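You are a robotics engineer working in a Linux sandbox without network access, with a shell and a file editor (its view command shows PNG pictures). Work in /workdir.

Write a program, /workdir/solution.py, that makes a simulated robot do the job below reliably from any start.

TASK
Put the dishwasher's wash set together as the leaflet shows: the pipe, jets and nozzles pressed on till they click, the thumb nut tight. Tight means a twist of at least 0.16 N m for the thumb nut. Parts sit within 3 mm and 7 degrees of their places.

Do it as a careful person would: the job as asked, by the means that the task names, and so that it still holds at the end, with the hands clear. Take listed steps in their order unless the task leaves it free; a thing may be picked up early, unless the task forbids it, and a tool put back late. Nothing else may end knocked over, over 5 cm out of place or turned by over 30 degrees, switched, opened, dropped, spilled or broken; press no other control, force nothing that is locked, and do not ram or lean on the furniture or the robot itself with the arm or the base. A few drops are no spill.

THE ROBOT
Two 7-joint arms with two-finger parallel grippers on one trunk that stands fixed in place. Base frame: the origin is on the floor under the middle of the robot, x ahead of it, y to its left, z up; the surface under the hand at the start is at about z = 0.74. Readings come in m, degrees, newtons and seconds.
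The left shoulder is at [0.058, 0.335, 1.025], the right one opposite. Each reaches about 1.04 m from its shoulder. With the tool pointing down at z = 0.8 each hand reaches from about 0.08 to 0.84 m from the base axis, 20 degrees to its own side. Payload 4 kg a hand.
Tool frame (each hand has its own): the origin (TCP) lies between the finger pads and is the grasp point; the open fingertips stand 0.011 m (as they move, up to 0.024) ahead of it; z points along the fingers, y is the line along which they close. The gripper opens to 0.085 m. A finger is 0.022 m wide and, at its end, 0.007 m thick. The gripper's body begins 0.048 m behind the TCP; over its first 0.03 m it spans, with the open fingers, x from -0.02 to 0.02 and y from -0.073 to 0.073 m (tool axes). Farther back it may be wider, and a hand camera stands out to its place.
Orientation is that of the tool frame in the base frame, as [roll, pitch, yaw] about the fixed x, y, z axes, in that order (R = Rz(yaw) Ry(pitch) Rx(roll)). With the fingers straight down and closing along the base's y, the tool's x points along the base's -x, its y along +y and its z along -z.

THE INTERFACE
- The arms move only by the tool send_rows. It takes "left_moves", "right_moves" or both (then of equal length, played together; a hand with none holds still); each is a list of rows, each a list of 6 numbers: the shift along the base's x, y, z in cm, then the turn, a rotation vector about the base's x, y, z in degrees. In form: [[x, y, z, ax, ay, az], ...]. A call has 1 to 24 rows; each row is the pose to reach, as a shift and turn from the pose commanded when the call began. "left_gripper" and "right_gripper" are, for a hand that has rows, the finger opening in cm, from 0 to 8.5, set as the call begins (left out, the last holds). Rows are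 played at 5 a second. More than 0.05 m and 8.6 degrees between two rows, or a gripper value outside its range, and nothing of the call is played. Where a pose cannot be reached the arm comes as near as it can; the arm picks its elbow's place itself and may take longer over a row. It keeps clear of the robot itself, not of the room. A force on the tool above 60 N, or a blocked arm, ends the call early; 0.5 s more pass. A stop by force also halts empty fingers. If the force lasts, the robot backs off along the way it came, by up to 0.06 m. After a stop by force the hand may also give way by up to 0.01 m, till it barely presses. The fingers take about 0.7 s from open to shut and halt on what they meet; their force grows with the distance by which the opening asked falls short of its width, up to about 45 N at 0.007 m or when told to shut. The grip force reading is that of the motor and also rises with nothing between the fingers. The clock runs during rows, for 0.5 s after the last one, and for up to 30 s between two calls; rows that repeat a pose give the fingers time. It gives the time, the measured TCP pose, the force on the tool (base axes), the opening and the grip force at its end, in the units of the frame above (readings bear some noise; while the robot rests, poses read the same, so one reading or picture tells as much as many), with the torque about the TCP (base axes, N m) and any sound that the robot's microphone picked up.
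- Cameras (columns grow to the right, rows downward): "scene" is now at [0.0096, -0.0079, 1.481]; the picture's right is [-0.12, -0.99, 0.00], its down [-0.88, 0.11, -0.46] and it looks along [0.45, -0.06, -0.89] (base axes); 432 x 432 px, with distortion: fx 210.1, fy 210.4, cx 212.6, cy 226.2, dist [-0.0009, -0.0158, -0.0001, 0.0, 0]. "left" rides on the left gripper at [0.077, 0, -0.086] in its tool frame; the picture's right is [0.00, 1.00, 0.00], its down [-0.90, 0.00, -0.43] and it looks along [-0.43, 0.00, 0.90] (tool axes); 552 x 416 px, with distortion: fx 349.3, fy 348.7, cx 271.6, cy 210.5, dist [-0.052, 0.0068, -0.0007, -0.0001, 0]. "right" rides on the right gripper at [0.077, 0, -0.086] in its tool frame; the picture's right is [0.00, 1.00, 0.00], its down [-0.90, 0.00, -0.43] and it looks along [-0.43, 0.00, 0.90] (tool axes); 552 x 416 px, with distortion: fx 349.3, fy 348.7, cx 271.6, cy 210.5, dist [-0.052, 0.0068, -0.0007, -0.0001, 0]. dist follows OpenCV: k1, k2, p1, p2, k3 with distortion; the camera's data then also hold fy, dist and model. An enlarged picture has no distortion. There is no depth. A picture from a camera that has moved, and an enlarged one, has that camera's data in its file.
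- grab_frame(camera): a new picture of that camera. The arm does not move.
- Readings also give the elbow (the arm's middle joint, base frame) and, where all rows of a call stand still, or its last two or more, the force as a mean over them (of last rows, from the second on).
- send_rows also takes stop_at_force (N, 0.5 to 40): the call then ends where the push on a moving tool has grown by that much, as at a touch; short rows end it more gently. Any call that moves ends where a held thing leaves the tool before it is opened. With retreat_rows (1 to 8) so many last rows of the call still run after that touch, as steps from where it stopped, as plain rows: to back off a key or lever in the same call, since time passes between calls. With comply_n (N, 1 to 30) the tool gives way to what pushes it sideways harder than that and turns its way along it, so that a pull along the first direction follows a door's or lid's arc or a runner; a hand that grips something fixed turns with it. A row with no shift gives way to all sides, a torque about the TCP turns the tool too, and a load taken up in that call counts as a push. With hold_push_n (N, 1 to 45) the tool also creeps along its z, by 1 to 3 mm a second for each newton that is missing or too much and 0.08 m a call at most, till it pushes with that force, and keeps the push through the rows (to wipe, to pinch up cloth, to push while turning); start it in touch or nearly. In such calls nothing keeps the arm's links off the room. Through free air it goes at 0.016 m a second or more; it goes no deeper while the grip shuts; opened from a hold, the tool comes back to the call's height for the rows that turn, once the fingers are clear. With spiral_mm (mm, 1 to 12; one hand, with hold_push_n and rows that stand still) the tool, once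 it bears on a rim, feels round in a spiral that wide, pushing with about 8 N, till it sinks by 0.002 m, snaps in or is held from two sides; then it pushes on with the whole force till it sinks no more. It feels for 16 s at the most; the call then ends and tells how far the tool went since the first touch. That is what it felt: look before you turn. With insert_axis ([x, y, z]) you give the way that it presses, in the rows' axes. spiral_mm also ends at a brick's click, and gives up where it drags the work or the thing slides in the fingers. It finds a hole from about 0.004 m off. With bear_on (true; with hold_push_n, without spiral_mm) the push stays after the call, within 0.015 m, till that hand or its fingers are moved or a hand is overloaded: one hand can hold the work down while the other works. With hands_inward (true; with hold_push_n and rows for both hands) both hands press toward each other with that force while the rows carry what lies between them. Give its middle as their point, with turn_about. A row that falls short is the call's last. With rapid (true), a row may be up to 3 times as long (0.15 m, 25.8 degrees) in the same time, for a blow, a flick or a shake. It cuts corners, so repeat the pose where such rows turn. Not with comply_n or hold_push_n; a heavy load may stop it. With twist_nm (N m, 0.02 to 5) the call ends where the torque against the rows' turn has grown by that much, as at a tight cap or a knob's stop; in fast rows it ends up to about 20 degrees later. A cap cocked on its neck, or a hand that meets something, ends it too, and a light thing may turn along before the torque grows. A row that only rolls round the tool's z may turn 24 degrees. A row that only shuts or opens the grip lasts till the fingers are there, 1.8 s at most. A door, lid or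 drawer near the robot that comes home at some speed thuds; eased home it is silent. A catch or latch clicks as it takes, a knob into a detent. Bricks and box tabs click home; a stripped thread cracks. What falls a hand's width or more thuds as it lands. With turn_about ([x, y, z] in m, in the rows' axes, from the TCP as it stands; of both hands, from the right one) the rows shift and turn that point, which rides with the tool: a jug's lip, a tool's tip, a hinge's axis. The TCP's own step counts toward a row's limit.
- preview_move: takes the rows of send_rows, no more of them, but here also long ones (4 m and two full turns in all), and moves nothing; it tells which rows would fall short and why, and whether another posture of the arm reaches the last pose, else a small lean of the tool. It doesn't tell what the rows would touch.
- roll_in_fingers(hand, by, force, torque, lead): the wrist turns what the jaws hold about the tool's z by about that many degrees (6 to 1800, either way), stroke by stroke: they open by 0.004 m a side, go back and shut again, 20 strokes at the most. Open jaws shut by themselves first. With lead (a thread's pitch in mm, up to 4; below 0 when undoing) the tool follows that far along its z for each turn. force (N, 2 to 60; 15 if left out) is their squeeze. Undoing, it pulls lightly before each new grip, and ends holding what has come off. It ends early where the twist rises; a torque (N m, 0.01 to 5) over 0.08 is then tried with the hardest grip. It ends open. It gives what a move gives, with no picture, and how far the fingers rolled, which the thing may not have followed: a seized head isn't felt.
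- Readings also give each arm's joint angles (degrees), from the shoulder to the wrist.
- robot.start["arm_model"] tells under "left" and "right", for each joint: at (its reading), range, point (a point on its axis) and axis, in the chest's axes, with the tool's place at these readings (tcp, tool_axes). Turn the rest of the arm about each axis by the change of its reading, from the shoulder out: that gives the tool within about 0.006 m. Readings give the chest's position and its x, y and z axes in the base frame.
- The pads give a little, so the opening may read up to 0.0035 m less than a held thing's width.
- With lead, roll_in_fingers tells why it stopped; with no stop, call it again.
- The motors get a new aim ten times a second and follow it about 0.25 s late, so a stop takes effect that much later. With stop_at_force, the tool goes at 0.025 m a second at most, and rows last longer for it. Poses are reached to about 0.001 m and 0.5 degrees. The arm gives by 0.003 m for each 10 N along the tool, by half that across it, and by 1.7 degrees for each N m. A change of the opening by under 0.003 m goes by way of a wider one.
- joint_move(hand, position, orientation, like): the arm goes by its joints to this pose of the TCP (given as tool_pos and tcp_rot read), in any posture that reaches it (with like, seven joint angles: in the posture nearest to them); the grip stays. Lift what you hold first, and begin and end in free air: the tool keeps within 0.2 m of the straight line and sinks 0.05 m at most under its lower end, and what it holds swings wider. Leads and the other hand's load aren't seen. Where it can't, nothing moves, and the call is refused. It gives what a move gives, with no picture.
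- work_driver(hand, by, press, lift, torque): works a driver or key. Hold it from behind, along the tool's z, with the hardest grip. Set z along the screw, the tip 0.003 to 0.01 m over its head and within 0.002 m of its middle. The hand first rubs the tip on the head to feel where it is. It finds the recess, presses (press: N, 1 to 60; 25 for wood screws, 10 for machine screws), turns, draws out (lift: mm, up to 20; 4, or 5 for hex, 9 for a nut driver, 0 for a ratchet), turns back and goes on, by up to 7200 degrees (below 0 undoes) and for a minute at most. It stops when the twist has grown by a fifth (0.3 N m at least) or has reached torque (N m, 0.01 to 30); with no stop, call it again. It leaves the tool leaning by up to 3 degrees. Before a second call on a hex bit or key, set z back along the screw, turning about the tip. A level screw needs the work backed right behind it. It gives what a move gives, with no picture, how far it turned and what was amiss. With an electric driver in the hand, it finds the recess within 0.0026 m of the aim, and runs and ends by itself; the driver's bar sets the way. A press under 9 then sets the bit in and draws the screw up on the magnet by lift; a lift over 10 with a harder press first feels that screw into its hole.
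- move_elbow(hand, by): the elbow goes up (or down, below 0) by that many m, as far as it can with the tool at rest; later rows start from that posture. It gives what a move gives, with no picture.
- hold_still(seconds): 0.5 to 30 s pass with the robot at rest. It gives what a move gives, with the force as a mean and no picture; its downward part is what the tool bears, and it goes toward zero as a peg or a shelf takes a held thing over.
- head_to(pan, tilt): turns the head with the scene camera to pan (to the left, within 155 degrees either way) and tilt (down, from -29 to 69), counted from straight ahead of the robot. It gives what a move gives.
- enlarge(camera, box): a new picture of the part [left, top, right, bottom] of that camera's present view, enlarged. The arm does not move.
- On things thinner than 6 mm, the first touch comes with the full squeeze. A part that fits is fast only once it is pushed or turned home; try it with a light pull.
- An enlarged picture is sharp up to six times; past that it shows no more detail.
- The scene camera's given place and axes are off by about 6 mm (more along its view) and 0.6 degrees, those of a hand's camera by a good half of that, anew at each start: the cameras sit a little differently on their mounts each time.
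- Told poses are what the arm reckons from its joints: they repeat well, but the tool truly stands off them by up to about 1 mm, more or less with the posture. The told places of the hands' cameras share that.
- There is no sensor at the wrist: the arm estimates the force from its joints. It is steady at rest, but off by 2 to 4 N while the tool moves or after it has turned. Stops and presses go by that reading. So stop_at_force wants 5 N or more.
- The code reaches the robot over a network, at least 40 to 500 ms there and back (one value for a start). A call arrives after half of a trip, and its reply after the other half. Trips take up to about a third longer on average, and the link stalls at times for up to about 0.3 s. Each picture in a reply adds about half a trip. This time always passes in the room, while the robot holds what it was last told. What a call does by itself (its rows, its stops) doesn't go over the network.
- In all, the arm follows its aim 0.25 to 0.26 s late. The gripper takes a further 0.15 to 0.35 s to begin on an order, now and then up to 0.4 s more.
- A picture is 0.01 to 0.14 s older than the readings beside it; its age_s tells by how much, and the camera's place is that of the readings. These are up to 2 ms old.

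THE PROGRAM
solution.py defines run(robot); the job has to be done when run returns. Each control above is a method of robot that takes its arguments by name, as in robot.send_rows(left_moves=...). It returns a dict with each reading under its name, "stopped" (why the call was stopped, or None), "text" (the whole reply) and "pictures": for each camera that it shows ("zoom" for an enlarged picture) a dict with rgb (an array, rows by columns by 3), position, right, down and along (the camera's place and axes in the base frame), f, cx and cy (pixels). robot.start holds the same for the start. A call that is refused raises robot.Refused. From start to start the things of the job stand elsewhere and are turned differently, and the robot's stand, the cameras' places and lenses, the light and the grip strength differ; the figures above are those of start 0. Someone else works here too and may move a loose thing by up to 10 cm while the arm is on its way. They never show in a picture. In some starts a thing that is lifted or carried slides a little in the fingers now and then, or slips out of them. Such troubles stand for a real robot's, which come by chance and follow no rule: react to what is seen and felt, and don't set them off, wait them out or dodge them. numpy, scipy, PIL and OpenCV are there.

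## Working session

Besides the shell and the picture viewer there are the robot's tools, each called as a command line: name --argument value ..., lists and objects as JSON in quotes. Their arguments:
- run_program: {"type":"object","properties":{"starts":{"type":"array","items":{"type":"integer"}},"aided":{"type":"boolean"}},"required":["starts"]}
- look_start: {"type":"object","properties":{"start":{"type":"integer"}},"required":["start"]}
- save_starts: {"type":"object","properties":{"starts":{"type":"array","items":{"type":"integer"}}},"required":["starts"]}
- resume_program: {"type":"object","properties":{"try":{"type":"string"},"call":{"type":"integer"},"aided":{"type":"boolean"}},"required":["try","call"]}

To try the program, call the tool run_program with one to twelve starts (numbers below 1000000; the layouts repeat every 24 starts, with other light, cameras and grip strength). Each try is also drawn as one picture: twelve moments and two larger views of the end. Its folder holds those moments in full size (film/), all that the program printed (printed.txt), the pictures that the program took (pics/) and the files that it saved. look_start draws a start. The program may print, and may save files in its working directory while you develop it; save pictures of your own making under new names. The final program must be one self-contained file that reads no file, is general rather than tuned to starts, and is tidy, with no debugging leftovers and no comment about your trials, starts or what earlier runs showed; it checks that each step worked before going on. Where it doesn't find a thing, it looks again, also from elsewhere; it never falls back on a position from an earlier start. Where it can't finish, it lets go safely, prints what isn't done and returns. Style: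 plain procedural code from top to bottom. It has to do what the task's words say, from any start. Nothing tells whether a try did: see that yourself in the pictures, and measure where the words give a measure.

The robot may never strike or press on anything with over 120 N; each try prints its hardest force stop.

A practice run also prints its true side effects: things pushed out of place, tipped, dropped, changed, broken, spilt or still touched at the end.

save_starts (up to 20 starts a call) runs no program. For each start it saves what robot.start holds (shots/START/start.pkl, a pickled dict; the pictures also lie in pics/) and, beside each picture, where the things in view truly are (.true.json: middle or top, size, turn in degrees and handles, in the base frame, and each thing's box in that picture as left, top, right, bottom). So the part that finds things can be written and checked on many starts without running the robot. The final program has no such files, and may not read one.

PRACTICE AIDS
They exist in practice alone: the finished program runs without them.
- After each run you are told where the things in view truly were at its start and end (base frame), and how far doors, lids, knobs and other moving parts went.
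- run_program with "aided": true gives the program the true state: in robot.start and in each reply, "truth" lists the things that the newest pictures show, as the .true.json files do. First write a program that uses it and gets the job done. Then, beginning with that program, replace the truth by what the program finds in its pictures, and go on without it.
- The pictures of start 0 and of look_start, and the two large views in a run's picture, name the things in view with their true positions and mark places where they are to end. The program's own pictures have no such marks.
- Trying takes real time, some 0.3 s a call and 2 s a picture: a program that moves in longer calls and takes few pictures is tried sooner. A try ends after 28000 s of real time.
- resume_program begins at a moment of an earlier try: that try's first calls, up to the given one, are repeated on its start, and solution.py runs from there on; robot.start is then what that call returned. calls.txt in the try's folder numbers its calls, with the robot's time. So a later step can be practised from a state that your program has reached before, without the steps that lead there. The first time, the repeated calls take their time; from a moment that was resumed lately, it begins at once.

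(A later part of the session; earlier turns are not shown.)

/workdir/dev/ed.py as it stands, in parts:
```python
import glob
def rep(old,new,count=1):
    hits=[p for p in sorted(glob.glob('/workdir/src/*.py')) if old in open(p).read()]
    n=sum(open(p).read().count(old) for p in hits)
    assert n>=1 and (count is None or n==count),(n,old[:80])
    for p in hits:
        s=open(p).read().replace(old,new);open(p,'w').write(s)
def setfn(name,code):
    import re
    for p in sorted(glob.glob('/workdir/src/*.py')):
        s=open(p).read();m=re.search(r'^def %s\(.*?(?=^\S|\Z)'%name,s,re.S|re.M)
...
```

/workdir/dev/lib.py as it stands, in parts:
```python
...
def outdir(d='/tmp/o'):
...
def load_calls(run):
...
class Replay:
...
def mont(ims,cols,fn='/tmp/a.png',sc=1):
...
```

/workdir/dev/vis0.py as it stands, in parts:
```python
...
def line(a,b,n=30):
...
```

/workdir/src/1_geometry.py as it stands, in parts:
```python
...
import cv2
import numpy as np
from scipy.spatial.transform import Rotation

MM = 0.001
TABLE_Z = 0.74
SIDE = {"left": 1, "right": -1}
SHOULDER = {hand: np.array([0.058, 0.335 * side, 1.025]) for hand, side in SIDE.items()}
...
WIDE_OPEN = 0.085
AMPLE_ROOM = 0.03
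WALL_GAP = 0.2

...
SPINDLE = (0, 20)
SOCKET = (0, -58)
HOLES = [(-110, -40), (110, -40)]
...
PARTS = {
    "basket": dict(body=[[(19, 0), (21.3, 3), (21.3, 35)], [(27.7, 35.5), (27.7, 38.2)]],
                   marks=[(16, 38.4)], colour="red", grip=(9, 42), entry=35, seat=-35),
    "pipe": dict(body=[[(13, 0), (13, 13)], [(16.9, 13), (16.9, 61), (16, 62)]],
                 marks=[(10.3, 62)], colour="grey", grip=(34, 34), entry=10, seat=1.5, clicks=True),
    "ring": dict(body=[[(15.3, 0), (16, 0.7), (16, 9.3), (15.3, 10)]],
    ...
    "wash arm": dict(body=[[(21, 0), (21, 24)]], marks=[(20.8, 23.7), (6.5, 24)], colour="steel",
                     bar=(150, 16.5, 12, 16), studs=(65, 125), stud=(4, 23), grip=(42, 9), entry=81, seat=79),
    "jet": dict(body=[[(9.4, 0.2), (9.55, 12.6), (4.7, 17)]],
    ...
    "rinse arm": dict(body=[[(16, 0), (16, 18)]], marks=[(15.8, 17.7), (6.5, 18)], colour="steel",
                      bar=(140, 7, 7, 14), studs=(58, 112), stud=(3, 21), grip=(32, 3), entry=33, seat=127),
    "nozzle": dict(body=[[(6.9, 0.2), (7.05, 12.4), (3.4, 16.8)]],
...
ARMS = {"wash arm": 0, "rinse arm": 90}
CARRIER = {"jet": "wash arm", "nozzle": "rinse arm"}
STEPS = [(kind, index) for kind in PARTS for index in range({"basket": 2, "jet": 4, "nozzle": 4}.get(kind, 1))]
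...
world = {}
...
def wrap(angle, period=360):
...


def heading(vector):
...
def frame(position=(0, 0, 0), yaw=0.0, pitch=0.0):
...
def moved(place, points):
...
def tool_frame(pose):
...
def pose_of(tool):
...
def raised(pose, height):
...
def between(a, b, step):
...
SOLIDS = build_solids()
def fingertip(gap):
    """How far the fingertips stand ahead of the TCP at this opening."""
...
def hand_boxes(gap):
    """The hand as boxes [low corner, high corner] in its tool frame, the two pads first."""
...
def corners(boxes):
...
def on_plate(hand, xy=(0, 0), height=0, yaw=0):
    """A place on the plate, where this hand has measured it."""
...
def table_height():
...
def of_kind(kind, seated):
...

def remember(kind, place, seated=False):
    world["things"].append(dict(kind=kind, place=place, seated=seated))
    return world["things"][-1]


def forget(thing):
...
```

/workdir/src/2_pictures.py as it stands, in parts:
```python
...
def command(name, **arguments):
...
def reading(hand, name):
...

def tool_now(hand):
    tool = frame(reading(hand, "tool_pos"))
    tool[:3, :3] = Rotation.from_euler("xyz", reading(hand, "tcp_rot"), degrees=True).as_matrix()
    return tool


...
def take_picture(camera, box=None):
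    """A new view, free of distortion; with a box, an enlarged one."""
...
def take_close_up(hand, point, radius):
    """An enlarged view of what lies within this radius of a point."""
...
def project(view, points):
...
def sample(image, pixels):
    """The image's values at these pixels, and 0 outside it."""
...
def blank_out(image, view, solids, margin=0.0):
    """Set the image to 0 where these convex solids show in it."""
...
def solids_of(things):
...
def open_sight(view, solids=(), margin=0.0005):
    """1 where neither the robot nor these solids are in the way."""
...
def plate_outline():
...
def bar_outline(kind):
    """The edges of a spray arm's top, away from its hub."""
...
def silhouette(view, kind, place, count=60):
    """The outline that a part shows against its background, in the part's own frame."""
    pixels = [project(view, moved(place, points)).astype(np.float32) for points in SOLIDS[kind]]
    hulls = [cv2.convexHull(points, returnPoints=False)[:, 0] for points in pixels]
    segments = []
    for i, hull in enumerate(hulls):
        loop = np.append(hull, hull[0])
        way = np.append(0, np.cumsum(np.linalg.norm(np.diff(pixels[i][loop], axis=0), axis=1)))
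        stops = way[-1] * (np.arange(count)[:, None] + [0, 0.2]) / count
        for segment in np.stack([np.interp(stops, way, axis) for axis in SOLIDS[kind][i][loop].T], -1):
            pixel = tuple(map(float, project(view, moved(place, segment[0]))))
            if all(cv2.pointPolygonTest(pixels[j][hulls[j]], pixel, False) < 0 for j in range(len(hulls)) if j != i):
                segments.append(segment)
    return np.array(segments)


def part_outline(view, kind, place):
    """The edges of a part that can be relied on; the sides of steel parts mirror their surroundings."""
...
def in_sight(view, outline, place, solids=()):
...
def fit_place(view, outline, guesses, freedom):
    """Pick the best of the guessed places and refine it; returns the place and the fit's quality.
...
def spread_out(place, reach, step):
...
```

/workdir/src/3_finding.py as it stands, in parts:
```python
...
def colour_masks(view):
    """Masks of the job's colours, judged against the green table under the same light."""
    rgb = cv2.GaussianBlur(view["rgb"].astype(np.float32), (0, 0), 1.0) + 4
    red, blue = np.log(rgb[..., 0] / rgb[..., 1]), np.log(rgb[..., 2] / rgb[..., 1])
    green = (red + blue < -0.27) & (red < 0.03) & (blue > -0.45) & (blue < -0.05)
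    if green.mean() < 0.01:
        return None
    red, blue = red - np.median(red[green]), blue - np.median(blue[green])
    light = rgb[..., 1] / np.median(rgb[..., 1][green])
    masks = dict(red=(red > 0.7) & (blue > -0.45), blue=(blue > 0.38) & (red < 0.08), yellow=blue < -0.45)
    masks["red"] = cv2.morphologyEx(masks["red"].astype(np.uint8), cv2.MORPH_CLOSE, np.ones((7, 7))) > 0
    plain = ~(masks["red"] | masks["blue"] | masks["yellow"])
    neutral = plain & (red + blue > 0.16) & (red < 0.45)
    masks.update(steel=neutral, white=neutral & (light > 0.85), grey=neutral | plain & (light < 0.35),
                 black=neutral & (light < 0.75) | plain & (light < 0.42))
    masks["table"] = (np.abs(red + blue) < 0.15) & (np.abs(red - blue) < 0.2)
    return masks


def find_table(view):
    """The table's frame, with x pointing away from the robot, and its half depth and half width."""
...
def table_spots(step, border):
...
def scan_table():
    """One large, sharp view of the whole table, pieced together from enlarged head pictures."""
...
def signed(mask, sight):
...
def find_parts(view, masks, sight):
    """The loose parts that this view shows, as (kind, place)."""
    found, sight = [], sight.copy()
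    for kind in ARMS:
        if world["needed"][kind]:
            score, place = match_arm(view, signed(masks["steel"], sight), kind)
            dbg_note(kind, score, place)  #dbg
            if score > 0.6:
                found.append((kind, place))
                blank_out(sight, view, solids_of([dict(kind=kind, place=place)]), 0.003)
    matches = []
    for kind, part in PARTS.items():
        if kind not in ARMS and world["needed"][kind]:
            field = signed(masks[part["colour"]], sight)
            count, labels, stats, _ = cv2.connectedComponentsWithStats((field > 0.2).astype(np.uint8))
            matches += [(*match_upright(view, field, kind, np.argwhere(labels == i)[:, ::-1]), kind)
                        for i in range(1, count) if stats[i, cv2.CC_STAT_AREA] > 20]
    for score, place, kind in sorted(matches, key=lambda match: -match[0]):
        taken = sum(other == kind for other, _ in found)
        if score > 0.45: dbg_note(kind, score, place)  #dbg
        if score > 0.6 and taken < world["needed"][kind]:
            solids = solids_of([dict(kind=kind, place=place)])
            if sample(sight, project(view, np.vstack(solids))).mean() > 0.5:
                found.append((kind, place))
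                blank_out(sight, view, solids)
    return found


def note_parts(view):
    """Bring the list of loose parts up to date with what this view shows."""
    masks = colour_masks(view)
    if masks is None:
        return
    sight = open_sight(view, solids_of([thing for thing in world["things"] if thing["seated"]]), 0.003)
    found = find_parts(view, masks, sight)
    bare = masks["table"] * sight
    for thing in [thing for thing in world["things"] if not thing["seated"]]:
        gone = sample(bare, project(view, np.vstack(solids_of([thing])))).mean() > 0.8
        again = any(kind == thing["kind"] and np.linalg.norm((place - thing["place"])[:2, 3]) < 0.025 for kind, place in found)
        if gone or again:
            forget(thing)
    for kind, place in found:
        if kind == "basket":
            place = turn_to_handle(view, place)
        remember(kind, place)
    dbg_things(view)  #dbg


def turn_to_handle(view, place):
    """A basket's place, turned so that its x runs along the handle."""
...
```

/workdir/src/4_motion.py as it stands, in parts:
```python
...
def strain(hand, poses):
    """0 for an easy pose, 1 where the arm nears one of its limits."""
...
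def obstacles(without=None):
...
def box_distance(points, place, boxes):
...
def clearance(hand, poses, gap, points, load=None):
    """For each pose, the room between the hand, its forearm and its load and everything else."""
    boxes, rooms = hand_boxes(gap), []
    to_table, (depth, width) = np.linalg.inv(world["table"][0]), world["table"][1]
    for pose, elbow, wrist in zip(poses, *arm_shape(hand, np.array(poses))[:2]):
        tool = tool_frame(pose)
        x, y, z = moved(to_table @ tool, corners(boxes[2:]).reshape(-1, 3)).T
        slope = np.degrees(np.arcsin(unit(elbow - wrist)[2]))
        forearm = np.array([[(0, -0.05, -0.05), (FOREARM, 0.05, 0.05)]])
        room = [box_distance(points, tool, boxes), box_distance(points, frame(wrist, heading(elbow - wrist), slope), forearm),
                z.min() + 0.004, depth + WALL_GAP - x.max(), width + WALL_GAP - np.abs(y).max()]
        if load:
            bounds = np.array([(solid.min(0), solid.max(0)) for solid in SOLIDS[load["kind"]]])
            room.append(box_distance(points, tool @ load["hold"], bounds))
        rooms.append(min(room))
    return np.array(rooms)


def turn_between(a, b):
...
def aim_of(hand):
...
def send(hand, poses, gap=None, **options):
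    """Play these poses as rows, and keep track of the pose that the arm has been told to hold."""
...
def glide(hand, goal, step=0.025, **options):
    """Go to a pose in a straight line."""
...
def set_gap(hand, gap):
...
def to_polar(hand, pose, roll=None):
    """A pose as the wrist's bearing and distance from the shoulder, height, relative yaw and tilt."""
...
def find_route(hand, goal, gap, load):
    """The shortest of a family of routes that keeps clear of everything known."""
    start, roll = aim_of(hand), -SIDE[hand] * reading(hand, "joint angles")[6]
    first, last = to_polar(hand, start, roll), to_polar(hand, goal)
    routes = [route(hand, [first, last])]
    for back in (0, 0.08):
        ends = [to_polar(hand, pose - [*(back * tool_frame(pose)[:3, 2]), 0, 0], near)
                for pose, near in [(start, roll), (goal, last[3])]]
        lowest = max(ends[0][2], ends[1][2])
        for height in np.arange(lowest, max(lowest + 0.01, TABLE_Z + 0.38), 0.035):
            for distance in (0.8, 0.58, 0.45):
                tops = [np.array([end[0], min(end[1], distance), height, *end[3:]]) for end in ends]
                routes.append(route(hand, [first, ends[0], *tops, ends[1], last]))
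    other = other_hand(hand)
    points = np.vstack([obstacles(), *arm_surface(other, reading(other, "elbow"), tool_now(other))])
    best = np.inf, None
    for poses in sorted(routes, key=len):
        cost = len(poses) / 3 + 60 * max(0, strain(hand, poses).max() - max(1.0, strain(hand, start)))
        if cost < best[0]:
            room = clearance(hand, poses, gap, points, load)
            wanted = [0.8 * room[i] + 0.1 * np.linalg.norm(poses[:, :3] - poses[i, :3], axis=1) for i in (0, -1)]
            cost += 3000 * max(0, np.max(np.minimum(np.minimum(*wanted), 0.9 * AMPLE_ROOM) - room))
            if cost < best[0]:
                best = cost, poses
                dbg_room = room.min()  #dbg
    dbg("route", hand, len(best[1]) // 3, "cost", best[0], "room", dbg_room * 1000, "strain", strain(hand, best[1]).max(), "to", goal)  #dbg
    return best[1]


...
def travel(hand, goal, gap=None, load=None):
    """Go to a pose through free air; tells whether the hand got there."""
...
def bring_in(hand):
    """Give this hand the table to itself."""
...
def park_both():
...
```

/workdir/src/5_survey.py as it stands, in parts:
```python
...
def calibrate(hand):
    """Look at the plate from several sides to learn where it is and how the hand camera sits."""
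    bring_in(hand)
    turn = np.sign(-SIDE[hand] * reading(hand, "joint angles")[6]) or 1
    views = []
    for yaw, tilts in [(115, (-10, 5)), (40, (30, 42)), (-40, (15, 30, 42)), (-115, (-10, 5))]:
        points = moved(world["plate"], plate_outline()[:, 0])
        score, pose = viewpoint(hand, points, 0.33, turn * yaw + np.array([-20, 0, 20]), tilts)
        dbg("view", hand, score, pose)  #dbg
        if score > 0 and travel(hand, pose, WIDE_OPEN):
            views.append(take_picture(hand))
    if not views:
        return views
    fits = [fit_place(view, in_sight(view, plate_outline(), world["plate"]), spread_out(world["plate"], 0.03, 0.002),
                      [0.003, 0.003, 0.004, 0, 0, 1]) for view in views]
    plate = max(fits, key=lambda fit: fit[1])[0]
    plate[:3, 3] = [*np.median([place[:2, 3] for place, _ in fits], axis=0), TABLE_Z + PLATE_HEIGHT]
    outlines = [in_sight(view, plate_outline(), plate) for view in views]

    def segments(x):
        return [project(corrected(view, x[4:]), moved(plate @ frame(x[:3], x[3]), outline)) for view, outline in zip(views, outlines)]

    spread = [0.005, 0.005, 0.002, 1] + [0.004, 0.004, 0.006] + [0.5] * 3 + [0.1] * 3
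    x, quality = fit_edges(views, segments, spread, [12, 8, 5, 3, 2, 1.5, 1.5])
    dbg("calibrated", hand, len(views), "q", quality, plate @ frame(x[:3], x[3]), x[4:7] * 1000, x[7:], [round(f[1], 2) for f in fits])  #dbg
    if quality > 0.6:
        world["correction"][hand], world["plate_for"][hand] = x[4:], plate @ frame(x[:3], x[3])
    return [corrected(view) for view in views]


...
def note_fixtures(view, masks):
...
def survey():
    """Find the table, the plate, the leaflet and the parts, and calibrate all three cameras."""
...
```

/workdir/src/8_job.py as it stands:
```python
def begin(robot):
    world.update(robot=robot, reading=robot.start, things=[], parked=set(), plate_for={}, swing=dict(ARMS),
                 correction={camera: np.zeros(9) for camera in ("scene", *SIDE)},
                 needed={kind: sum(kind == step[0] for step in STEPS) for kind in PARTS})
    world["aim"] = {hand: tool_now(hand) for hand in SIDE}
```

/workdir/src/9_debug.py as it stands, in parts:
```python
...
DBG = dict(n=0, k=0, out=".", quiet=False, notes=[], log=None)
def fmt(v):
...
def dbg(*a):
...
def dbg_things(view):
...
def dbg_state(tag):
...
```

View /tmp/a.png

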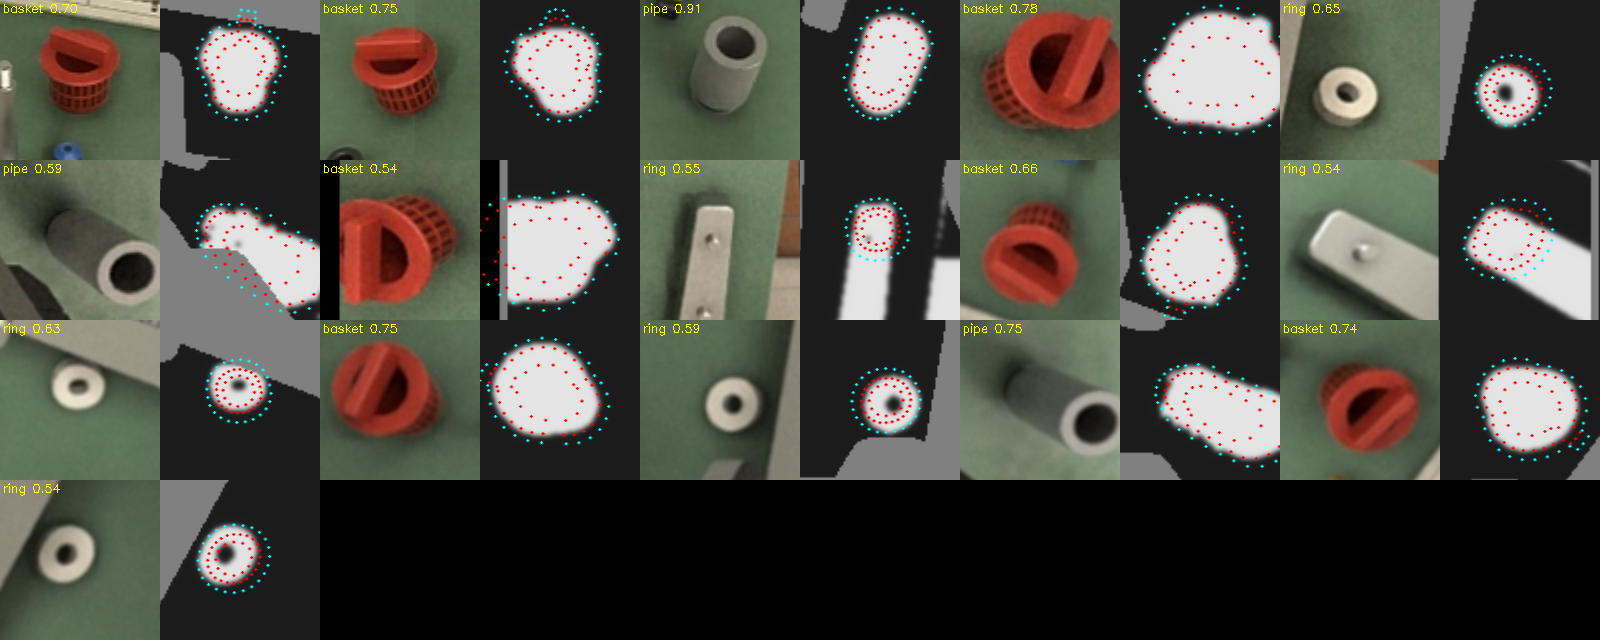

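```bash
cd /workdir && python - <<'E'
import sys;sys.path.insert(0,'/workdir/dev')
from ed import *
rep('''    masks["red"] = cv2.morphologyEx(masks["red"].astype(np.uint8), cv2.MORPH_CLOSE, np.ones((7, 7))) > 0
''','')
rep('import numpy as np\n','import numpy as np\nfrom scipy import ndimage\n')
rep('field = signed(masks[part["colour"]], sight)','field = signed(ndimage.binary_fill_holes(masks[part["colour"]] & on_table), sight)')
rep('''    matches = []
''','''    matches = []
    on_table = blank_out(np.ones_like(sight), view, [np.vstack([table_spots(0.02, -0.02) + [0, 0, z] for z in (0, 0.07)])]) < sight
''')
rep('''.astype(np.float32) for points in SOLIDS[kind]]
    hulls''','''.astype(np.float32) for points in SOLIDS[kind][:len(PARTS[kind]["body"])]]
    hulls''')
rep('The outline that a part shows against','The outline that a part\'s turned body shows against')
rep('''                found.append((kind, place))
                blank_out(sight, view, solids_of([dict(kind=kind, place=place)]), 0.003)
''','''                found.append((kind, place))
            blank_out(sight, view, solids_of([dict(kind=kind, place=place)] if score > 0.7 else of_kind(kind, False)), 0.003)
''')
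rep('''            if score > 0.6:
                found.append''','''            if score > 0.7:
                found.append''')
setfn('note_parts','''
def note_parts(view):
    """Bring the list of loose parts up to date with what this view shows."""
    masks = colour_masks(view)
    if masks is None:
        return
    sight = open_sight(view, solids_of([thing for thing in world["things"] if thing["seated"]]), 0.003)
    for thing in world["things"]:
        if not thing["seated"] and sample(masks["table"] * sight, project(view, np.vstack(solids_of([thing])))).mean() > 0.75:
            forget(thing)
    for kind, place in find_parts(view, masks, sight):
        place = turn_to_handle(view, place) if kind == "basket" else place
        forget(nearest_loose(kind, place, 0.02))
        remember(kind, place)
    for kind, count in world["needed"].items():
        for thing in of_kind(kind, False)[:-count - 1]:
            forget(thing)
    dbg_things(view)  #dbg
''')
rep('''def remember(kind, place, seated=False):''','''def nearest_loose(kind, place, within):
    ways = [(np.linalg.norm((thing["place"] - place)[:2, 3]), thing) for thing in of_kind(kind, False)]
    return min(ways + [(within, None)], key=lambda way: way[0])[1]


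def middle_of(kind, place):
    return moved(place, (0, 0, np.vstack(SOLIDS[kind])[:, 2].max() / 2))


def remember(kind, place, seated=False):''')
rep('''    for yaw, tilts in [(115, (-10, 5)), (40, (30, 42)), (-40, (15, 30, 42)), (-115, (-10, 5))]:
        points = moved(world["plate"], plate_outline()[:, 0])
''','''    for yaw, tilts, end in [(115, (-10, 5), 1), (40, (30, 42), -1), (-40, (15, 30, 42), 1), (-115, (-10, 5), -1)]:
        points = moved(world["plate"], plate_outline()[:, 0] * [0.7, 1, 1] + [0.06 * end, 0, 0])
''')
E
cat > src/6_planning.py <<'E'
# ---------------------------------------------------------------- planning grips

def grips(kind):
    """The ways to hold a part, as (cost, width, tool frame in the part's frame), the best first."""
    ways = [(0, *PARTS[kind]["grip"], 0)]
    if kind == "basket":
        ways += [(2, 55, 31, yaw) for yaw in range(0, 180, 20)]
    if kind in ARMS:
        ways += [(0.8, *PARTS[kind]["grip"], side * PARTS[kind]["slant"]) for side in (-1, 1)]
    result = []
    for cost, width, height, yaw in ways:
        for tilt in (0, 10, -10, 20, -20, 28, -28, 36, 44):
            sine, cosine = np.sin(np.radians(abs(tilt))), np.cos(np.radians(tilt))
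            aside = 6 * np.clip(tilt / 30, -1, 1)
            contact = tool_frame([0, 0, (height + (11 - abs(aside)) * sine + 4 * cosine) * MM, yaw, tilt])
            result.append((cost + abs(tilt) / 22, width * MM, contact @ frame((aside * MM, 0, 4 * MM - fingertip(width * MM)))))
    return sorted(result, key=lambda grip: grip[0])


def seat_of(hand, kind, index):
    if kind in CARRIER:
        near, far = PARTS[CARRIER[kind]]["studs"]
        stud = frame(((-near, near, -far, far)[index] * MM, 0, 0))
        return on_plate(hand, SPINDLE, PARTS[kind]["seat"], world["swing"][CARRIER[kind]]) @ stud
    xy = HOLES[index] if kind == "basket" else SOCKET if kind == "pipe" else SPINDLE
    return on_plate(hand, xy, PARTS[kind]["seat"], ARMS.get(kind, 0))


def is_round(kind):
    return kind != "basket" and kind not in ARMS


def table_site(place, points):
    """A site is where a part is taken or put: its place, the obstacles, how far the hand has to
    rise straight up from there, and the heights from which the part may be let go."""
    return dict(place=place, points=points, rise=HOVER, drops=[0.0])


def seat_site(kind, index):
    carrier = of_kind(CARRIER[kind], True)[0] if kind in CARRIER else None
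    slides = not PARTS[kind].get("clicks") and kind != "nut"
    return dict(place=seat_of(None, kind, index), points=obstacles(carrier), rise=(PARTS[kind]["entry"] + 25) * MM,
                drops=np.arange(0, 0.36 * PARTS[kind]["entry"] if slides else 1, 4) * MM)


def within_reach(hand, kind, site, grip):
    spins = range(0, 360, 15 if is_round(kind) else 180)
    tools = [site["place"] @ frame(yaw=spin) @ grip for spin in spins]
    poses = np.array([pose_of(tool) for tool in tools])
    effort = np.maximum(strain(hand, poses), strain(hand, raised(poses, site["rise"])))
    return [(cost, pose) for cost, pose in zip(effort, poses) if cost < 1]


def with_room(hand, site, width, options):
    """Those of the (cost, pose) options where the hand has room, as (cost, pose, drop)."""
    result, gap = [], width + FINGER_PLAY
    for cost, pose in options:
        drop = next((drop for drop in site["drops"] if clearance(hand, [raised(pose, drop)], gap, site["points"]) > 0.003), None)
        if drop is not None:
            way = [raised(pose, height) for height in np.linspace(drop, site["rise"], 4)]
            room = clearance(hand, way, gap, site["points"])
            if room.min() > 0.003:
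                result.append((cost + 1.5 * max(0, 1 - room.min() / 0.012) + 1 - room.mean() / AMPLE_ROOM, pose, drop))
    return result


def plan_move(kind, source, target):
    """The easiest way for one hand to take a part from one site to the other, or None."""
    best = dict(cost=np.inf)
    for grip_cost, width, grip in grips(kind):
        for hand in SIDE:
            base = grip_cost + 0.2 * (hand in world["parked"])
            picks, puts = (within_reach(hand, kind, site, grip) for site in (source, target))
            if base >= best["cost"] or not picks or not puts:
                continue
            picks = with_room(hand, source, width, picks)
            puts = with_room(hand, target, width, puts) if picks else []
            rolls = [[to_polar(hand, option[1])[3] for option in options] for options in (picks, puts)]
            for (pick_cost, pick, _), pick_roll in zip(picks, rolls[0]):
                for (put_cost, put, drop), put_roll in zip(puts, rolls[1]):
                    cost = base + pick_cost + put_cost + (abs(pick_roll - wrist_roll(hand)) + abs(put_roll - pick_roll)) / 600
                    if cost < best["cost"]:
                        best = dict(cost=cost, hand=hand, width=width, pick=pick, put=put, drop=drop, source=source, target=target)
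    return best if "hand" in best else None


def free_places(kind, points, near, far):
    """Free places on the table that suit the hand nearer to each of two points, the best first."""
    spots = table_spots(0.04, 0.06)
    spots[:, 2] = table_height()
    cost = 0.3 * np.linalg.norm(spots - near, axis=1)
    for point in (near, far):
        shoulder = min(SHOULDER.values(), key=lambda shoulder: np.linalg.norm(shoulder - point))
        cost += 10 * (np.linalg.norm((spots - shoulder)[:, :2], axis=1) - 0.5) ** 2
    to_table = np.linalg.inv(world["table"][0])
    for spot in spots[np.argsort(cost)]:
        for yaw in (0,) if is_round(kind) else range(0, 180, 30):
            place = frame(spot, yaw)
            on_table = (np.abs(moved(to_table @ place, corners(bounds_of(kind)))[..., :2]) < world["table"][1] - 0.02).all()
            column = bounds_of(kind) + [(-0.015, -0.015, 0), (0.015, 0.015, 0.3)]
            if on_table and box_distance(points, place, column) == AMPLE_ROOM:
                yield place


def plan_relay(kind, source, seat):
    """A move to a place on the table from where the part can be seated."""
    plans = []
    for _, place in zip(range(90), free_places(kind, source["points"], source["place"][:3, 3], seat["place"][:3, 3])):
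        stop = table_site(place, source["points"])
        first = plan_move(kind, source, stop)
        second = first and plan_move(kind, stop, seat)
        if second:
            plans.append(dict(first, cost=first["cost"] + second["cost"], relay=True))
            if len(plans) == 6:
                break
    return min(plans, key=lambda plan: plan["cost"], default=None)


def plan_step(kind, index):
    """Choose a loose part for this seat and plan its move, by way of the table if need be."""
    seat = seat_site(kind, index)
    things = sorted(of_kind(kind, False), key=lambda thing: np.linalg.norm((thing["place"] - seat["place"])[:2, 3]))
    for planner in (plan_move, plan_relay):
        for thing in things:
            plan = planner(kind, table_site(thing["place"], obstacles(thing)), seat)
            if plan:
                dbg("plan", plan["hand"], "relay" * ("relay" in plan), plan["cost"], plan["width"], plan["pick"], plan["put"], plan["drop"])  #dbg
                return plan
    return None


E
cat > src/7_handling.py <<'E'
# ---------------------------------------------------------------- measuring parts closely

def radius_of(kind):
    return max(radius for profile in PARTS[kind]["body"] for radius, _ in profile) * MM


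def measure_loose(hand, kind, place):
    """The exact place of the loose part that is thought to be here, or None if it isn't."""
    view = take_close_up(hand, middle_of(kind, place), radius_of(kind) + (0.04 if kind in ARMS else 0.025))
    reach = 0.012
    for _ in range(2):
        outline = in_sight(view, part_outline(view, kind, place), place, solids_of(of_kind("plate", True)[:place[2, 3] < TABLE_Z + 0.03]))
        place, quality = fit_place(view, outline, spread_out(place, reach, 0.001), [0.002, 0.002, 0, 0, 0, 0 if is_round(kind) else 3])
        if kind == "basket" and reach:
            place = turn_to_handle(view, place)
        reach = 0
    dbg("measured", kind, place, quality)  #dbg
    return place if quality > 0.6 else None


def measure_held(hand, load):
    """Update how the part sits in the fingers; tells whether it sits well enough to be seated."""
    tool, kind = tool_now(hand), load["kind"]
    place = tool @ load["hold"]
    view = take_close_up(hand, middle_of(kind, place), radius_of(kind) + 0.02)
    outline = in_sight(view, part_outline(view, kind, place), place)
    guesses = [place @ frame((x * MM, 0, z * MM)) for x in range(-3, 4) for z in (0,)]
    seen, quality = fit_place(view, outline, guesses, [0.002, 0.0005, 0.002, 0, 2, 0])
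    change = np.linalg.inv(place) @ seen
    dbg("held", kind, change[:3, 3] * 1000, turn_between(frame(), change), quality)  #dbg
    return True


def measure_height(hand, kind, seat):
    """How far above its seat a part is, or None if it doesn't show there."""
    view = take_close_up(hand, middle_of(kind, seat), radius_of(kind) + 0.025 + PARTS[kind]["entry"] * MM / 3)
    above = [points for points in solids_of([thing for thing in world["things"] if thing["seated"]])]
    above = [points[points[:, 2] > middle_of(kind, seat)[2] + 0.012] for points in above]
    outline = in_sight(view, part_outline(view, kind, seat), seat, above)
    guesses = [seat @ frame((0, 0, z * MM)) for z in np.arange(-3, PARTS[kind]["entry"] + 3, 0.7)]
    place, quality = fit_place(view, outline, guesses, [0.0003, 0.0003, 0.002, 0, 0, 0 if is_round(kind) else 3])
    dbg("seated", kind, (np.linalg.inv(seat) @ place), quality)  #dbg
    return place[2, 3] - seat[2, 3] if quality > 0.5 else None


def measure_plate(view):
    """Refine where this hand finds the plate, in the arm's present posture."""
    hand = view["camera"]
    plate = on_plate(hand)
    on_top = solids_of([thing for thing in world["things"] if thing["seated"] and thing["kind"] in PARTS])
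    outline = in_sight(view, plate_outline(), plate, on_top + solids_of(of_kind("plate", True))[1:4])
    place, quality = fit_place(view, outline, [plate], [0.0005, 0.0005, 0.0003, 0, 0, 0.15])
    dbg("plate", len(outline), np.linalg.inv(plate) @ place, quality)  #dbg


def measure_swing(view, kind, span):
    """Note how far a spray arm has turned on the spindle; tells whether the view showed it."""
    hand = view["camera"]
    place = on_plate(hand, SPINDLE, PARTS[kind]["seat"], world["swing"][kind])
    above = [thing for thing in world["things"] if thing["seated"] and thing["place"][2, 3] > place[2, 3] + 0.005]
    guesses = [place @ frame(yaw=yaw) for yaw in np.arange(-span, span + 0.1, 0.25)]
    outline = in_sight(view, bar_outline(kind), place, solids_of(above))
    seen, quality = fit_place(view, outline, guesses, [0.0004, 0.0003, 0.0005, 0, 0, 1])
    swing = heading((np.linalg.inv(on_plate(hand)) @ seen)[:, 0])
    dbg("swing", kind, len(outline), np.linalg.inv(place) @ seen, swing, quality)  #dbg
    if quality > 0.5:
        turn = place @ frame(yaw=swing - world["swing"][kind]) @ np.linalg.inv(place)
        for thing in world["things"]:
            if thing["seated"] and kind in (thing["kind"], CARRIER.get(thing["kind"])):
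                thing["place"] = turn @ thing["place"]
        world["swing"][kind] = swing
    return quality > 0.5


# ---------------------------------------------------------------- handling parts

def holds(hand, width):
    return abs(reading(hand, "finger_gap") - width + 0.001) < 0.0035


def height_above(hand, pose):
    return reading(hand, "tool_pos")[2] - pose[2]


def pick_up(kind, plan):
    """Look at the part closely, grip it and lift it; returns the load, or None."""
    hand, width, expected = plan["hand"], plan["width"], plan["source"]["place"]
    bring_in(hand)
    if not travel(hand, raised(plan["pick"], HOVER), min(WIDE_OPEN, width + 0.04)):
        return None
    note_parts(take_picture(hand))
    thing = nearest_loose(kind, expected, 0.02)
    place = measure_loose(hand, kind, thing["place"]) if thing else None
    if place is None:
        forget(thing)
        return None
    turn = 0 if is_round(kind) else wrap(heading(place[:, 0]) - heading(expected[:, 0]), 180)
    thing["place"] = place = frame(place[:3, 3], heading(expected[:, 0]) + turn)
    pose = pose_of(place @ np.linalg.inv(expected) @ tool_frame(plan["pick"]))
    if abs(turn) > 12 or strain(hand, pose) > 1 or clearance(hand, [pose], width + FINGER_PLAY, obstacles(thing)) < 0.002:
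        return None
    reply = send(hand, [raised(aim_of(hand) + wrap(pose - aim_of(hand)) / 2, HOVER / 2 - 0.004)]
                 + list(between(raised(pose, HOVER - 0.015), pose, 0.02)), width + FINGER_PLAY, stop_at_force=12)
    if not reply["stopped"]:
        set_gap(hand, 0)
    dbg("gripped", (tool_now(hand)[:3, 3] - pose[:3]) * 1000, reading(hand, "finger_gap") * 1000, reading(hand, "wrist_force"))  #dbg
    load = None
    if holds(hand, width):
        forget(thing)
        if is_round(kind):
            place = frame(place[:3, 3], pose[3])
        load = dict(kind=kind, width=width, hold=np.linalg.inv(tool_now(hand)) @ place)
        load["hold"][1, 3] = 0
    else:
        set_gap(hand, width + FINGER_PLAY)
    glide(hand, raised(pose, HOVER))
    return load


def pose_for(load, place, near):
    """The hand's pose, close to the planned one, that brings its load to this place."""
    grip = np.linalg.inv(load["hold"])
    spin = wrap(near[3] - pose_of(place @ grip)[3])
    spin = spin if is_round(load["kind"]) else 180 * round(spin / 180)
    pose = pose_of(place @ frame(yaw=spin) @ grip)
    pose[:3] += (place - tool_frame(pose) @ load["hold"])[:3, 3]
    return pose


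def let_go(hand, load, rise):
    set_gap(hand, load["width"] + FINGER_PLAY)
    glide(hand, raised(aim_of(hand), rise))


def set_down(hand, load, place, near):
    pose = pose_for(load, place, near)
    if travel(hand, raised(pose, HOVER), load=load) and holds(hand, load["width"]):
        glide(hand, raised(pose, -0.001), stop_at_force=8)
        let_go(hand, load, HOVER)
        remember(load["kind"], place)


def clicked(reply):
    return any(line.startswith("heard") and ("snap" in line or "click" in line) for line in reply["text"].splitlines())


def push_home(hand, kind, goal, drop):
    """Lower the held part into its seat, feeling round if it lands on a rim; tells whether it went home."""
    clicks = PARTS[kind].get("clicks")
    way = between(raised(goal, (PARTS[kind]["entry"] + 14) * MM), raised(goal, -0.014 if clicks else drop - 0.0005), 0.02)

    def is_home(reply):
        dbg("pushed", (reading(hand, "tool_pos") - goal[:3]) * 1000, "drop", drop * 1000, clicked(reply))  #dbg
        return clicked(reply) if clicks else height_above(hand, goal) < drop + 0.0025

    if is_home(send(hand, way, stop_at_force=12)):
        return True
    return is_home(send(hand, [aim_of(hand)] * 2, hold_push_n=14 if clicks else 9, spiral_mm=3, insert_axis=[0, 0, -1]))


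def put_on(plan, load, index):
    """Carry the part to its seat and push it home; the hand keeps hold of it."""
    hand, kind = plan["hand"], load["kind"]
    for attempt in range(3):
        hover = raised(pose_for(load, seat_of(hand, kind, index), plan["put"]), plan["target"]["rise"])
        if not travel(hand, hover, load=load) or not holds(hand, load["width"]) or not measure_held(hand, load):
            return False
        view = take_picture(hand)
        view["robot"] += solids_of([dict(kind=kind, place=tool_now(hand) @ load["hold"])])
        measure_plate(view)
        if kind in CARRIER:
            measure_swing(view, CARRIER[kind], 4)
        if push_home(hand, kind, pose_for(load, seat_of(hand, kind, index), plan["put"]), plan["drop"]):
            return True
        glide(hand, raised(aim_of(hand), hover[2] - aim_of(hand)[2]))
    return False


E
cat >> src/8_job.py <<'E'


def fit_part(kind, index):
    for _ in range(5):
        plan = plan_step(kind, index)
        if plan is None:
            park_both()
            note_parts(scan_table())
            continue
        hand, load = plan["hand"], pick_up(kind, plan)
        if load is None:
            continue
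        if plan.get("relay"):
            set_down(hand, load, plan["target"]["place"], plan["put"])
            continue
        if not put_on(plan, load, index):
            if holds(hand, load["width"]):
                return False
            dbg("DROPPED")  #dbg
            command("hold_still", seconds=2)
            park_both()
            note_parts(scan_table())
            continue
        if kind == "nut":
            return True
        let_go(hand, load, max(0.05, plan["target"]["rise"] - plan["drop"]))
        seat = seat_of(hand, kind, index)
        measure_height(hand, kind, seat)
        remember(kind, seat, True)
        world["needed"][kind] -= 1
        if kind in ARMS or kind in CARRIER:
            measure_swing(take_picture(hand), CARRIER.get(kind, kind), 6)
        return True
    return False


def run(robot):
    begin(robot)
    if not survey():
        return
    for kind, index in STEPS:
        dbg_state((kind, index))  #dbg
        if not fit_part(kind, index):
            print("not done", kind, index)
            break
    dbg_state("end")  #dbg
E
python - <<'E'
import sys;sys.path.insert(0,'/workdir/dev')
from ed import *
rep('-SIDE[hand] * reading(hand, "joint angles")[6]','wrist_roll(hand)',None)
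rep('def tool_now(hand):','''def wrist_roll(hand):
    return -SIDE[hand] * reading(hand, "joint angles")[6]


def tool_now(hand):''')
rep('''            bounds = np.array([(solid.min(0), solid.max(0)) for solid in SOLIDS[load["kind"]]])
            room.append(box_distance(points, tool @ load["hold"], bounds))''','''            room.append(box_distance(points, tool @ load["hold"], bounds_of(load["kind"])))''')
rep('def middle_of(','''def bounds_of(kind):
    return np.array([(points.min(0), points.max(0)) for points in SOLIDS[kind]])


def middle_of(''')
rep('AMPLE_ROOM = 0.03\n','FINGER_PLAY = 0.012\nHOVER = 0.07\nAMPLE_ROOM = 0.03\n')
rep('stud=(4, 23),','stud=(4, 23), slant=12,')
rep('stud=(3, 21),','stud=(3, 21), slant=25,')
rep('[:place[2, 3] < TABLE_Z + 0.03]',' if place[2, 3] < TABLE_Z + 0.03 else []')
E
cat > dev/plan_test.py <<'E'
# offline planning on true layouts: python plan_test.py starts...
exec(open('/workdir/dev/lib.py').read());outdir();DBG['quiet']=True
N={'filter basket':'basket','bearing ring':'ring','overflow pipe':'pipe','wash jet':'jet','rinse nozzle':'nozzle','thumb nut':'nut'}
def setup(s):
    st=pickle.load(open(f'/workdir/shots/{s}/start.pkl','rb'));begin(Replay(st,[('grab_frame',{},dict(pictures=st['pictures']))]))
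    T={(t['name'],tuple(t['centre'])):t for c in ('scene','left','right') for t in json.load(open(f'/workdir/shots/{s}/pics/000_{c}.true.json'))['things']}
    v=take_picture('scene');world['table']=find_table(v);v['robot']=[]
    t=list(T.values())[0];world['plate']=frame((*t['centre'][:2],.789),t['yaw']);note_fixtures(v,colour_masks(v))
    for t in list(T.values())[1:]: remember(N.get(t['name'],t['name']),frame((*t['centre'][:2],.74),t['yaw']))
def sweep():
    o=[]
    for kind,i in STEPS:
        if of_kind(kind,False):
            for k in range(2):
                p=plan_step(kind,i)
                if not p: o.append(kind+':NONE!!');break
                o.append('%s:%s%d/%.1f%s%s'%(kind[:3],p['hand'][0],round(p['pick'][4]),p['cost'],'R'*('relay' in p),'d%d'%(p['drop']*1000) if p['drop'] else ''))
                forget(nearest_loose(kind,p['source']['place'],.01))
                if 'relay' not in p: break
                remember(kind,p['target']['place'])
        remember(kind,seat_of(None,kind,i),True)
    return ' '.join(o)
if __name__=='__main__':
  for s in sys.argv[1:]:
    t0=time.time()
    if '/' in s:
        st,C=load_calls(s.split('/')[1]);begin(Replay(st,C));world.update(pickle.load(open(sorted(glob.glob(s+'/state*.pkl'))[0],'rb')))
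    else: setup(s)
    print(s,sweep(),'%.0fs'%(time.time()-t0),flush=True)
E
(python dev/plan_test.py 0 1 2 3 4 5 > /tmp/p1 2>&1 &  python dev/plan_test.py 6 7 8 9 10 11 >/tmp/p2 2>&1; wait; cat /tmp/p1 /tmp/p2)
```

```text
0 bas:r0/1.4 bas:r0/1.1 pip:r0/0.6 rin:l0/1.9d24 was:r0/1.7d8 jet:l0/0.5 jet:r0/0.4 jet:l0/0.2 jet:r0/0.9 spa:l0/1.6 rin:r0/1.6 noz:r-20/1.7 noz:r0/0.3 noz:r0/0.2 noz:r0/0.4 11s
1 bas:l0/1.1 bas:l0/1.1 pip:l0/0.6 rin:l0/1.4d24 was:l-20/4.3 jet:l0/0.6 rin:l0/1.0 noz:l-10/1.6 noz:l0/0.6 noz:l0/0.2 noz:l0/0.2 nut:l0/0.5 8s
2 bas:r0/1.0 bas:l0/1.0 pip:r0/0.5 rin:l0/1.5d24 was:l0/1.6d8 jet:l0/0.5 jet:l0/0.4 jet:r0/0.6 jet:l0/0.4 spa:l0/0.9 rin:r0/1.0 noz:r0/0.6 noz:r0/0.2 noz:r0/0.4 noz:r0/0.6 10s
3 bas:l0/1.0 bas:r0/1.3 pip:r28/1.9 rin:l20/2.6d20 was:l20/4.6 jet:l10/1.4 jet:r20/1.5 jet:l0/1.0 jet:l28/2.0 spa:l20/2.4 rin:l-20/2.2 noz:l-10/1.1 noz:r36/2.1 noz:r10/1.0 noz:l36/2.6 9s
4 bas:l0/1.0 bas:r0/1.0 pip:r0/0.5 rin:l0/1.7d24 was:l0/1.3d8 jet:l0/0.5 jet:r0/0.6 jet:l0/0.3 jet:r0/0.9 spa:r0/1.3 rin:r-10/1.7 noz:l0/1.5 noz:r0/0.3 noz:l0/0.7 noz:r0/0.8 15s
5 bas:l10/1.9 bas:r20/3.1 pip:r0/0.6 rin:l0/1.3d24 was:l0/1.5d8 jet:l0/0.2 jet:l0/0.4 jet:l10/0.7 jet:l0/0.2 spa:l0/1.7 rin:r0/1.7 noz:r0/0.2 noz:r0/0.2 noz:r0/0.3 nut:r0/0.9 10s
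6 bas:l0/1.0 bas:r0/1.9 pip:r0/0.6 rin:l20/2.4d20 was:l20/3.8 jet:l10/0.8 jet:l20/2.3 jet:NONE!! jet:NONE!! spa:r0/1.4 rinse arm:NONE!! noz:r0/0.5 noz:r10/0.9 noz:r0/0.3 noz:r20/1.3 nut:r0/0.6 40s
7 bas:l0/1.0 bas:r0/1.0 pip:r0/0.5 rin:l0/1.3d24 was:l0/1.5d8 jet:l0/0.3 jet:l10/1.0 jet:r0/0.6 jet:l0/0.6 spa:l-20/2.0 rin:r0/1.0 noz:r0/0.1 noz:r0/0.2 noz:r0/0.1 noz:r0/0.2 10s
8 bas:l0/0.9 bas:l10/4.0d8 pip:l0/0.6 rin:l0/1.8d24 was:l0/1.3d8 jet:l-20/1.6 jet:l0/0.5 jet:l0/0.2 jet:l0/0.2 spa:l0/0.9 rin:r28/5.9 noz:l-20/1.7 noz:l0/0.9 noz:r0/0.5 nozzle:NONE!! 15s
9 bas:l10/2.1 bas:r-20/5.0d8 pip:r0/0.7 rin:l-20/2.3d20 wash arm:NONE!! jet:l0/0.5 jet:l0/0.7 jet:l0/0.2 jet:l10/1.0 spa:l0/1.2 rinse arm:NONE!! noz:l0/0.6 noz:r20/1.3 noz:r0/0.1 noz:r20/1.7 22s
10 bas:r0/1.2 pip:r0/0.7 rin:r20/3.0d20 wash arm:NONE!! jet:r0/0.9 jet:r0/0.2 jet:r0/0.2 jet:r28/1.7 spa:r44/3.9 rin:r0/2.2 noz:r0/1.6 noz:r0/0.3 noz:r0/0.3 nut:r0/0.9 13s
11 bas:l20/2.6 bas:l10/2.3 pip:l20/1.6 rin:l0/1.7d24 was:l0/2.5d8 jet:l20/1.4 jet:l0/0.3 jet:l10/0.8 jet:l0/0.3 spa:l0/0.9 rin:l0/1.0 noz:l0/0.1 noz:l0/0.1 noz:l0/0.4 nut:l20/1.9 6s
```

```bash
cd /workdir && cat > /tmp/t.py <<'E'
__name__='x';exec(open('/workdir/dev/plan_test.py').read())
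def why(kind,site):
    R=[]
    for c,w,g in grips(kind):
        for h in SIDE:
            for spin in range(0,360,15 if is_round(kind) else 180):
                p=pose_of(site['place']@frame(yaw=spin)@g);e=max(strain(h,p),strain(h,raised(p,site['rise'])))
                if e<1.6:
                    r=clearance(h,[raised(p,z) for z in np.linspace(site['drops'][-1],site['rise'],4)],w+FINGER_PLAY,site['points'])
                    R.append((max(0,e-1)*20+max(0,4-r.min()*1000)+c*.01,'%s y%.0f t%.0f e%.2f %s'%(h[0],p[3],p[4],e,(r*1000).round())))
    return [r[1] for r in sorted(R)[:3]]
for s,k,i in [(6,'jet',2),(6,'rinse arm',0),(8,'nozzle',3),(9,'wash arm',0),(9,'rinse arm',0),(10,'wash arm',0)]:
    setup(s)
    for kk,ii in STEPS[:STEPS.index((k,i))]: remember(kk,seat_of(None,kk,ii),True)
    print(s,k,'leaflet',fmt(of_kind('leaflet',True)[0]['place']),'seat',why(k,seat_site(k,i))[:1])
    for t in of_kind(k,False): print('   ',fmt(t['place']),why(k,table_site(t['place'],obstacles(t))))
E
python /tmp/t.py
```

```text
6 jet leaflet <849.6 269.8 740.0 y-26.7 t0.0> seat ['l y-105 t0 e0.22 [29. 30. 30. 30.]']
    <830.0 291.0 740.0 y-172.0 t0.0> ['l y-157 t-20 e0.42 [ 4. 13. 20. 27.]', 'l y-172 t-20 e0.88 [ 8. 15. 21. 28.]', 'l y-22 t20 e0.29 [13. 21. 28. 30.]']
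    <824.0 218.0 740.0 y-137.0 t0.0> ['l y-17 t28 e0.17 [-0.  4. 11. 19.]', 'l y-62 t44 e0.10 [-1.  2. 10. 17.]', 'l y-17 t20 e0.23 [-1.  4. 11. 19.]']
    <740.0 211.0 740.0 y-127.0 t0.0> ['l y-112 t0 e0.66 [19. 27. 30. 30.]', 'l y-127 t0 e0.66 [19. 30. 30. 30.]', 'l y-142 t0 e0.66 [19. 30. 30. 30.]']
6 rinse arm leaflet <849.6 269.8 740.0 y-26.7 t0.0> seat ['r y0 t0 e0.00 [13. 16. 18. 30.]']
    <548.0 -320.0 740.0 y-178.0 t0.0> ['r y-23 t-28 e0.00 [-1.  9.  5.  5.]', 'r y157 t28 e0.85 [-1.  9.  5.  5.]', 'r y157 t36 e0.91 [-1.  8.  5.  5.]']
8 nozzle leaflet <846.3 -207.0 740.0 y17.1 t0.0> seat ['l y-105 t0 e0.52 [17. 17. 21. 24.]']
    <779.0 86.0 740.0 y94.0 t0.0> ['l y-26 t10 e0.87 [ 5. 16. 19. 23.]', 'l y-41 t10 e0.93 [12. 18. 23. 27.]', 'l y-146 t-20 e0.76 [ 5. 11. 23. 29.]']
    <483.0 -328.0 740.0 y-161.0 t0.0> ['r y-101 t0 e0.38 [19. 30. 30. 30.]', 'r y-11 t0 e0.00 [19. 30. 30. 30.]', 'r y-116 t0 e0.77 [19. 30. 30. 30.]']
    <399.0 -269.0 740.0 y-67.0 t0.0> ['l y-112 t0 e0.67 [19. 30. 30. 30.]', 'l y-127 t0 e0.67 [19. 30. 30. 30.]', 'l y-142 t0 e0.67 [19. 30. 30. 30.]']
    <822.0 -146.0 740.0 y-25.0 t0.0> ['r y20 t36 e1.01 [ 2.  9. 17. 27.]', 'r y20 t28 e0.05 [ 0.  9. 18. 26.]', 'r y5 t36 e0.48 [-0.  7. 15. 24.]']
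9 wash arm leaflet <865.6 229.2 740.0 y7.7 t0.0> seat ['l y-89 t0 e0.26 [21. 21. 22. 30.]']
    <600.0 240.0 740.0 y0.0 t0.0> ['l y0 t0 e0.00 [ 0.  3. 10. 30.]', 'l y180 t0 e0.87 [ 0.  3. 10. 30.]', 'l y-12 t0 e0.00 [ 0.  2.  9. 30.]']
9 rinse arm leaflet <865.6 229.2 740.0 y7.7 t0.0> seat ['l y-179 t0 e0.53 [13. 16. 18. 30.]']
    <722.0 -61.0 740.0 y-96.0 t0.0> ['r y-71 t-28 e1.06 [ 4. 13. 20. 29.]', 'r y109 t28 e1.06 [ 4. 13. 20. 29.]', 'l y-96 t28 e1.04 [ 2.  7. 20. 27.]']
10 wash arm leaflet <694.8 -586.6 740.0 y-47.5 t0.0> seat ['r y-131 t0 e0.49 [21. 21. 22. 30.]']
    <669.0 -315.0 740.0 y-40.0 t0.0> ['l y-52 t36 e0.74 [ 3.  9. 19. 26.]', 'r y-52 t36 e0.19 [ 3.  9. 19. 26.]', 'r y-28 t-20 e0.85 [ 3. 13. 20. 29.]']
```

```bash
cd /workdir && cat > /tmp/t.py <<'E'
exec(open('/workdir/dev/lib.py').read());outdir()
L=pickle.load(open('runs/008_start0/log.pkl','rb'));ims=[]
az=np.degrees(np.arctan2(-.2,.5));T=tool_frame([.5,-.2,1.25,az,0])
for l,g in zip(L[-2:],(.085,.032)):
    p=l['pic'];F=frame(p['position']);F[:3,:3]=np.c_[p['right'],p['down'],p['along']];v=dict(frame=F,f=p['f'],centre=np.array([p['cx'],p['cy']])-.5)
    y,z=np.meshgrid(np.arange(-85,85,.2),np.arange(-100,35,.2));P=moved(T,np.dstack([0*y-11,y,z])*MM)
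    im=(255*(sample(p['rgb'],project(v,P))/255)**.5).astype(np.uint8)
    for b in hand_boxes(g)[:9]: cv2.rectangle(im,*[(int((q[1]*1000+85)*5),int((q[2]*1000+100)*5)) for q in b],(255,0,255),1)
    ims.append(im)
mont(ims,2)
E
python /tmp/t.py
```

```text
(no output)
```

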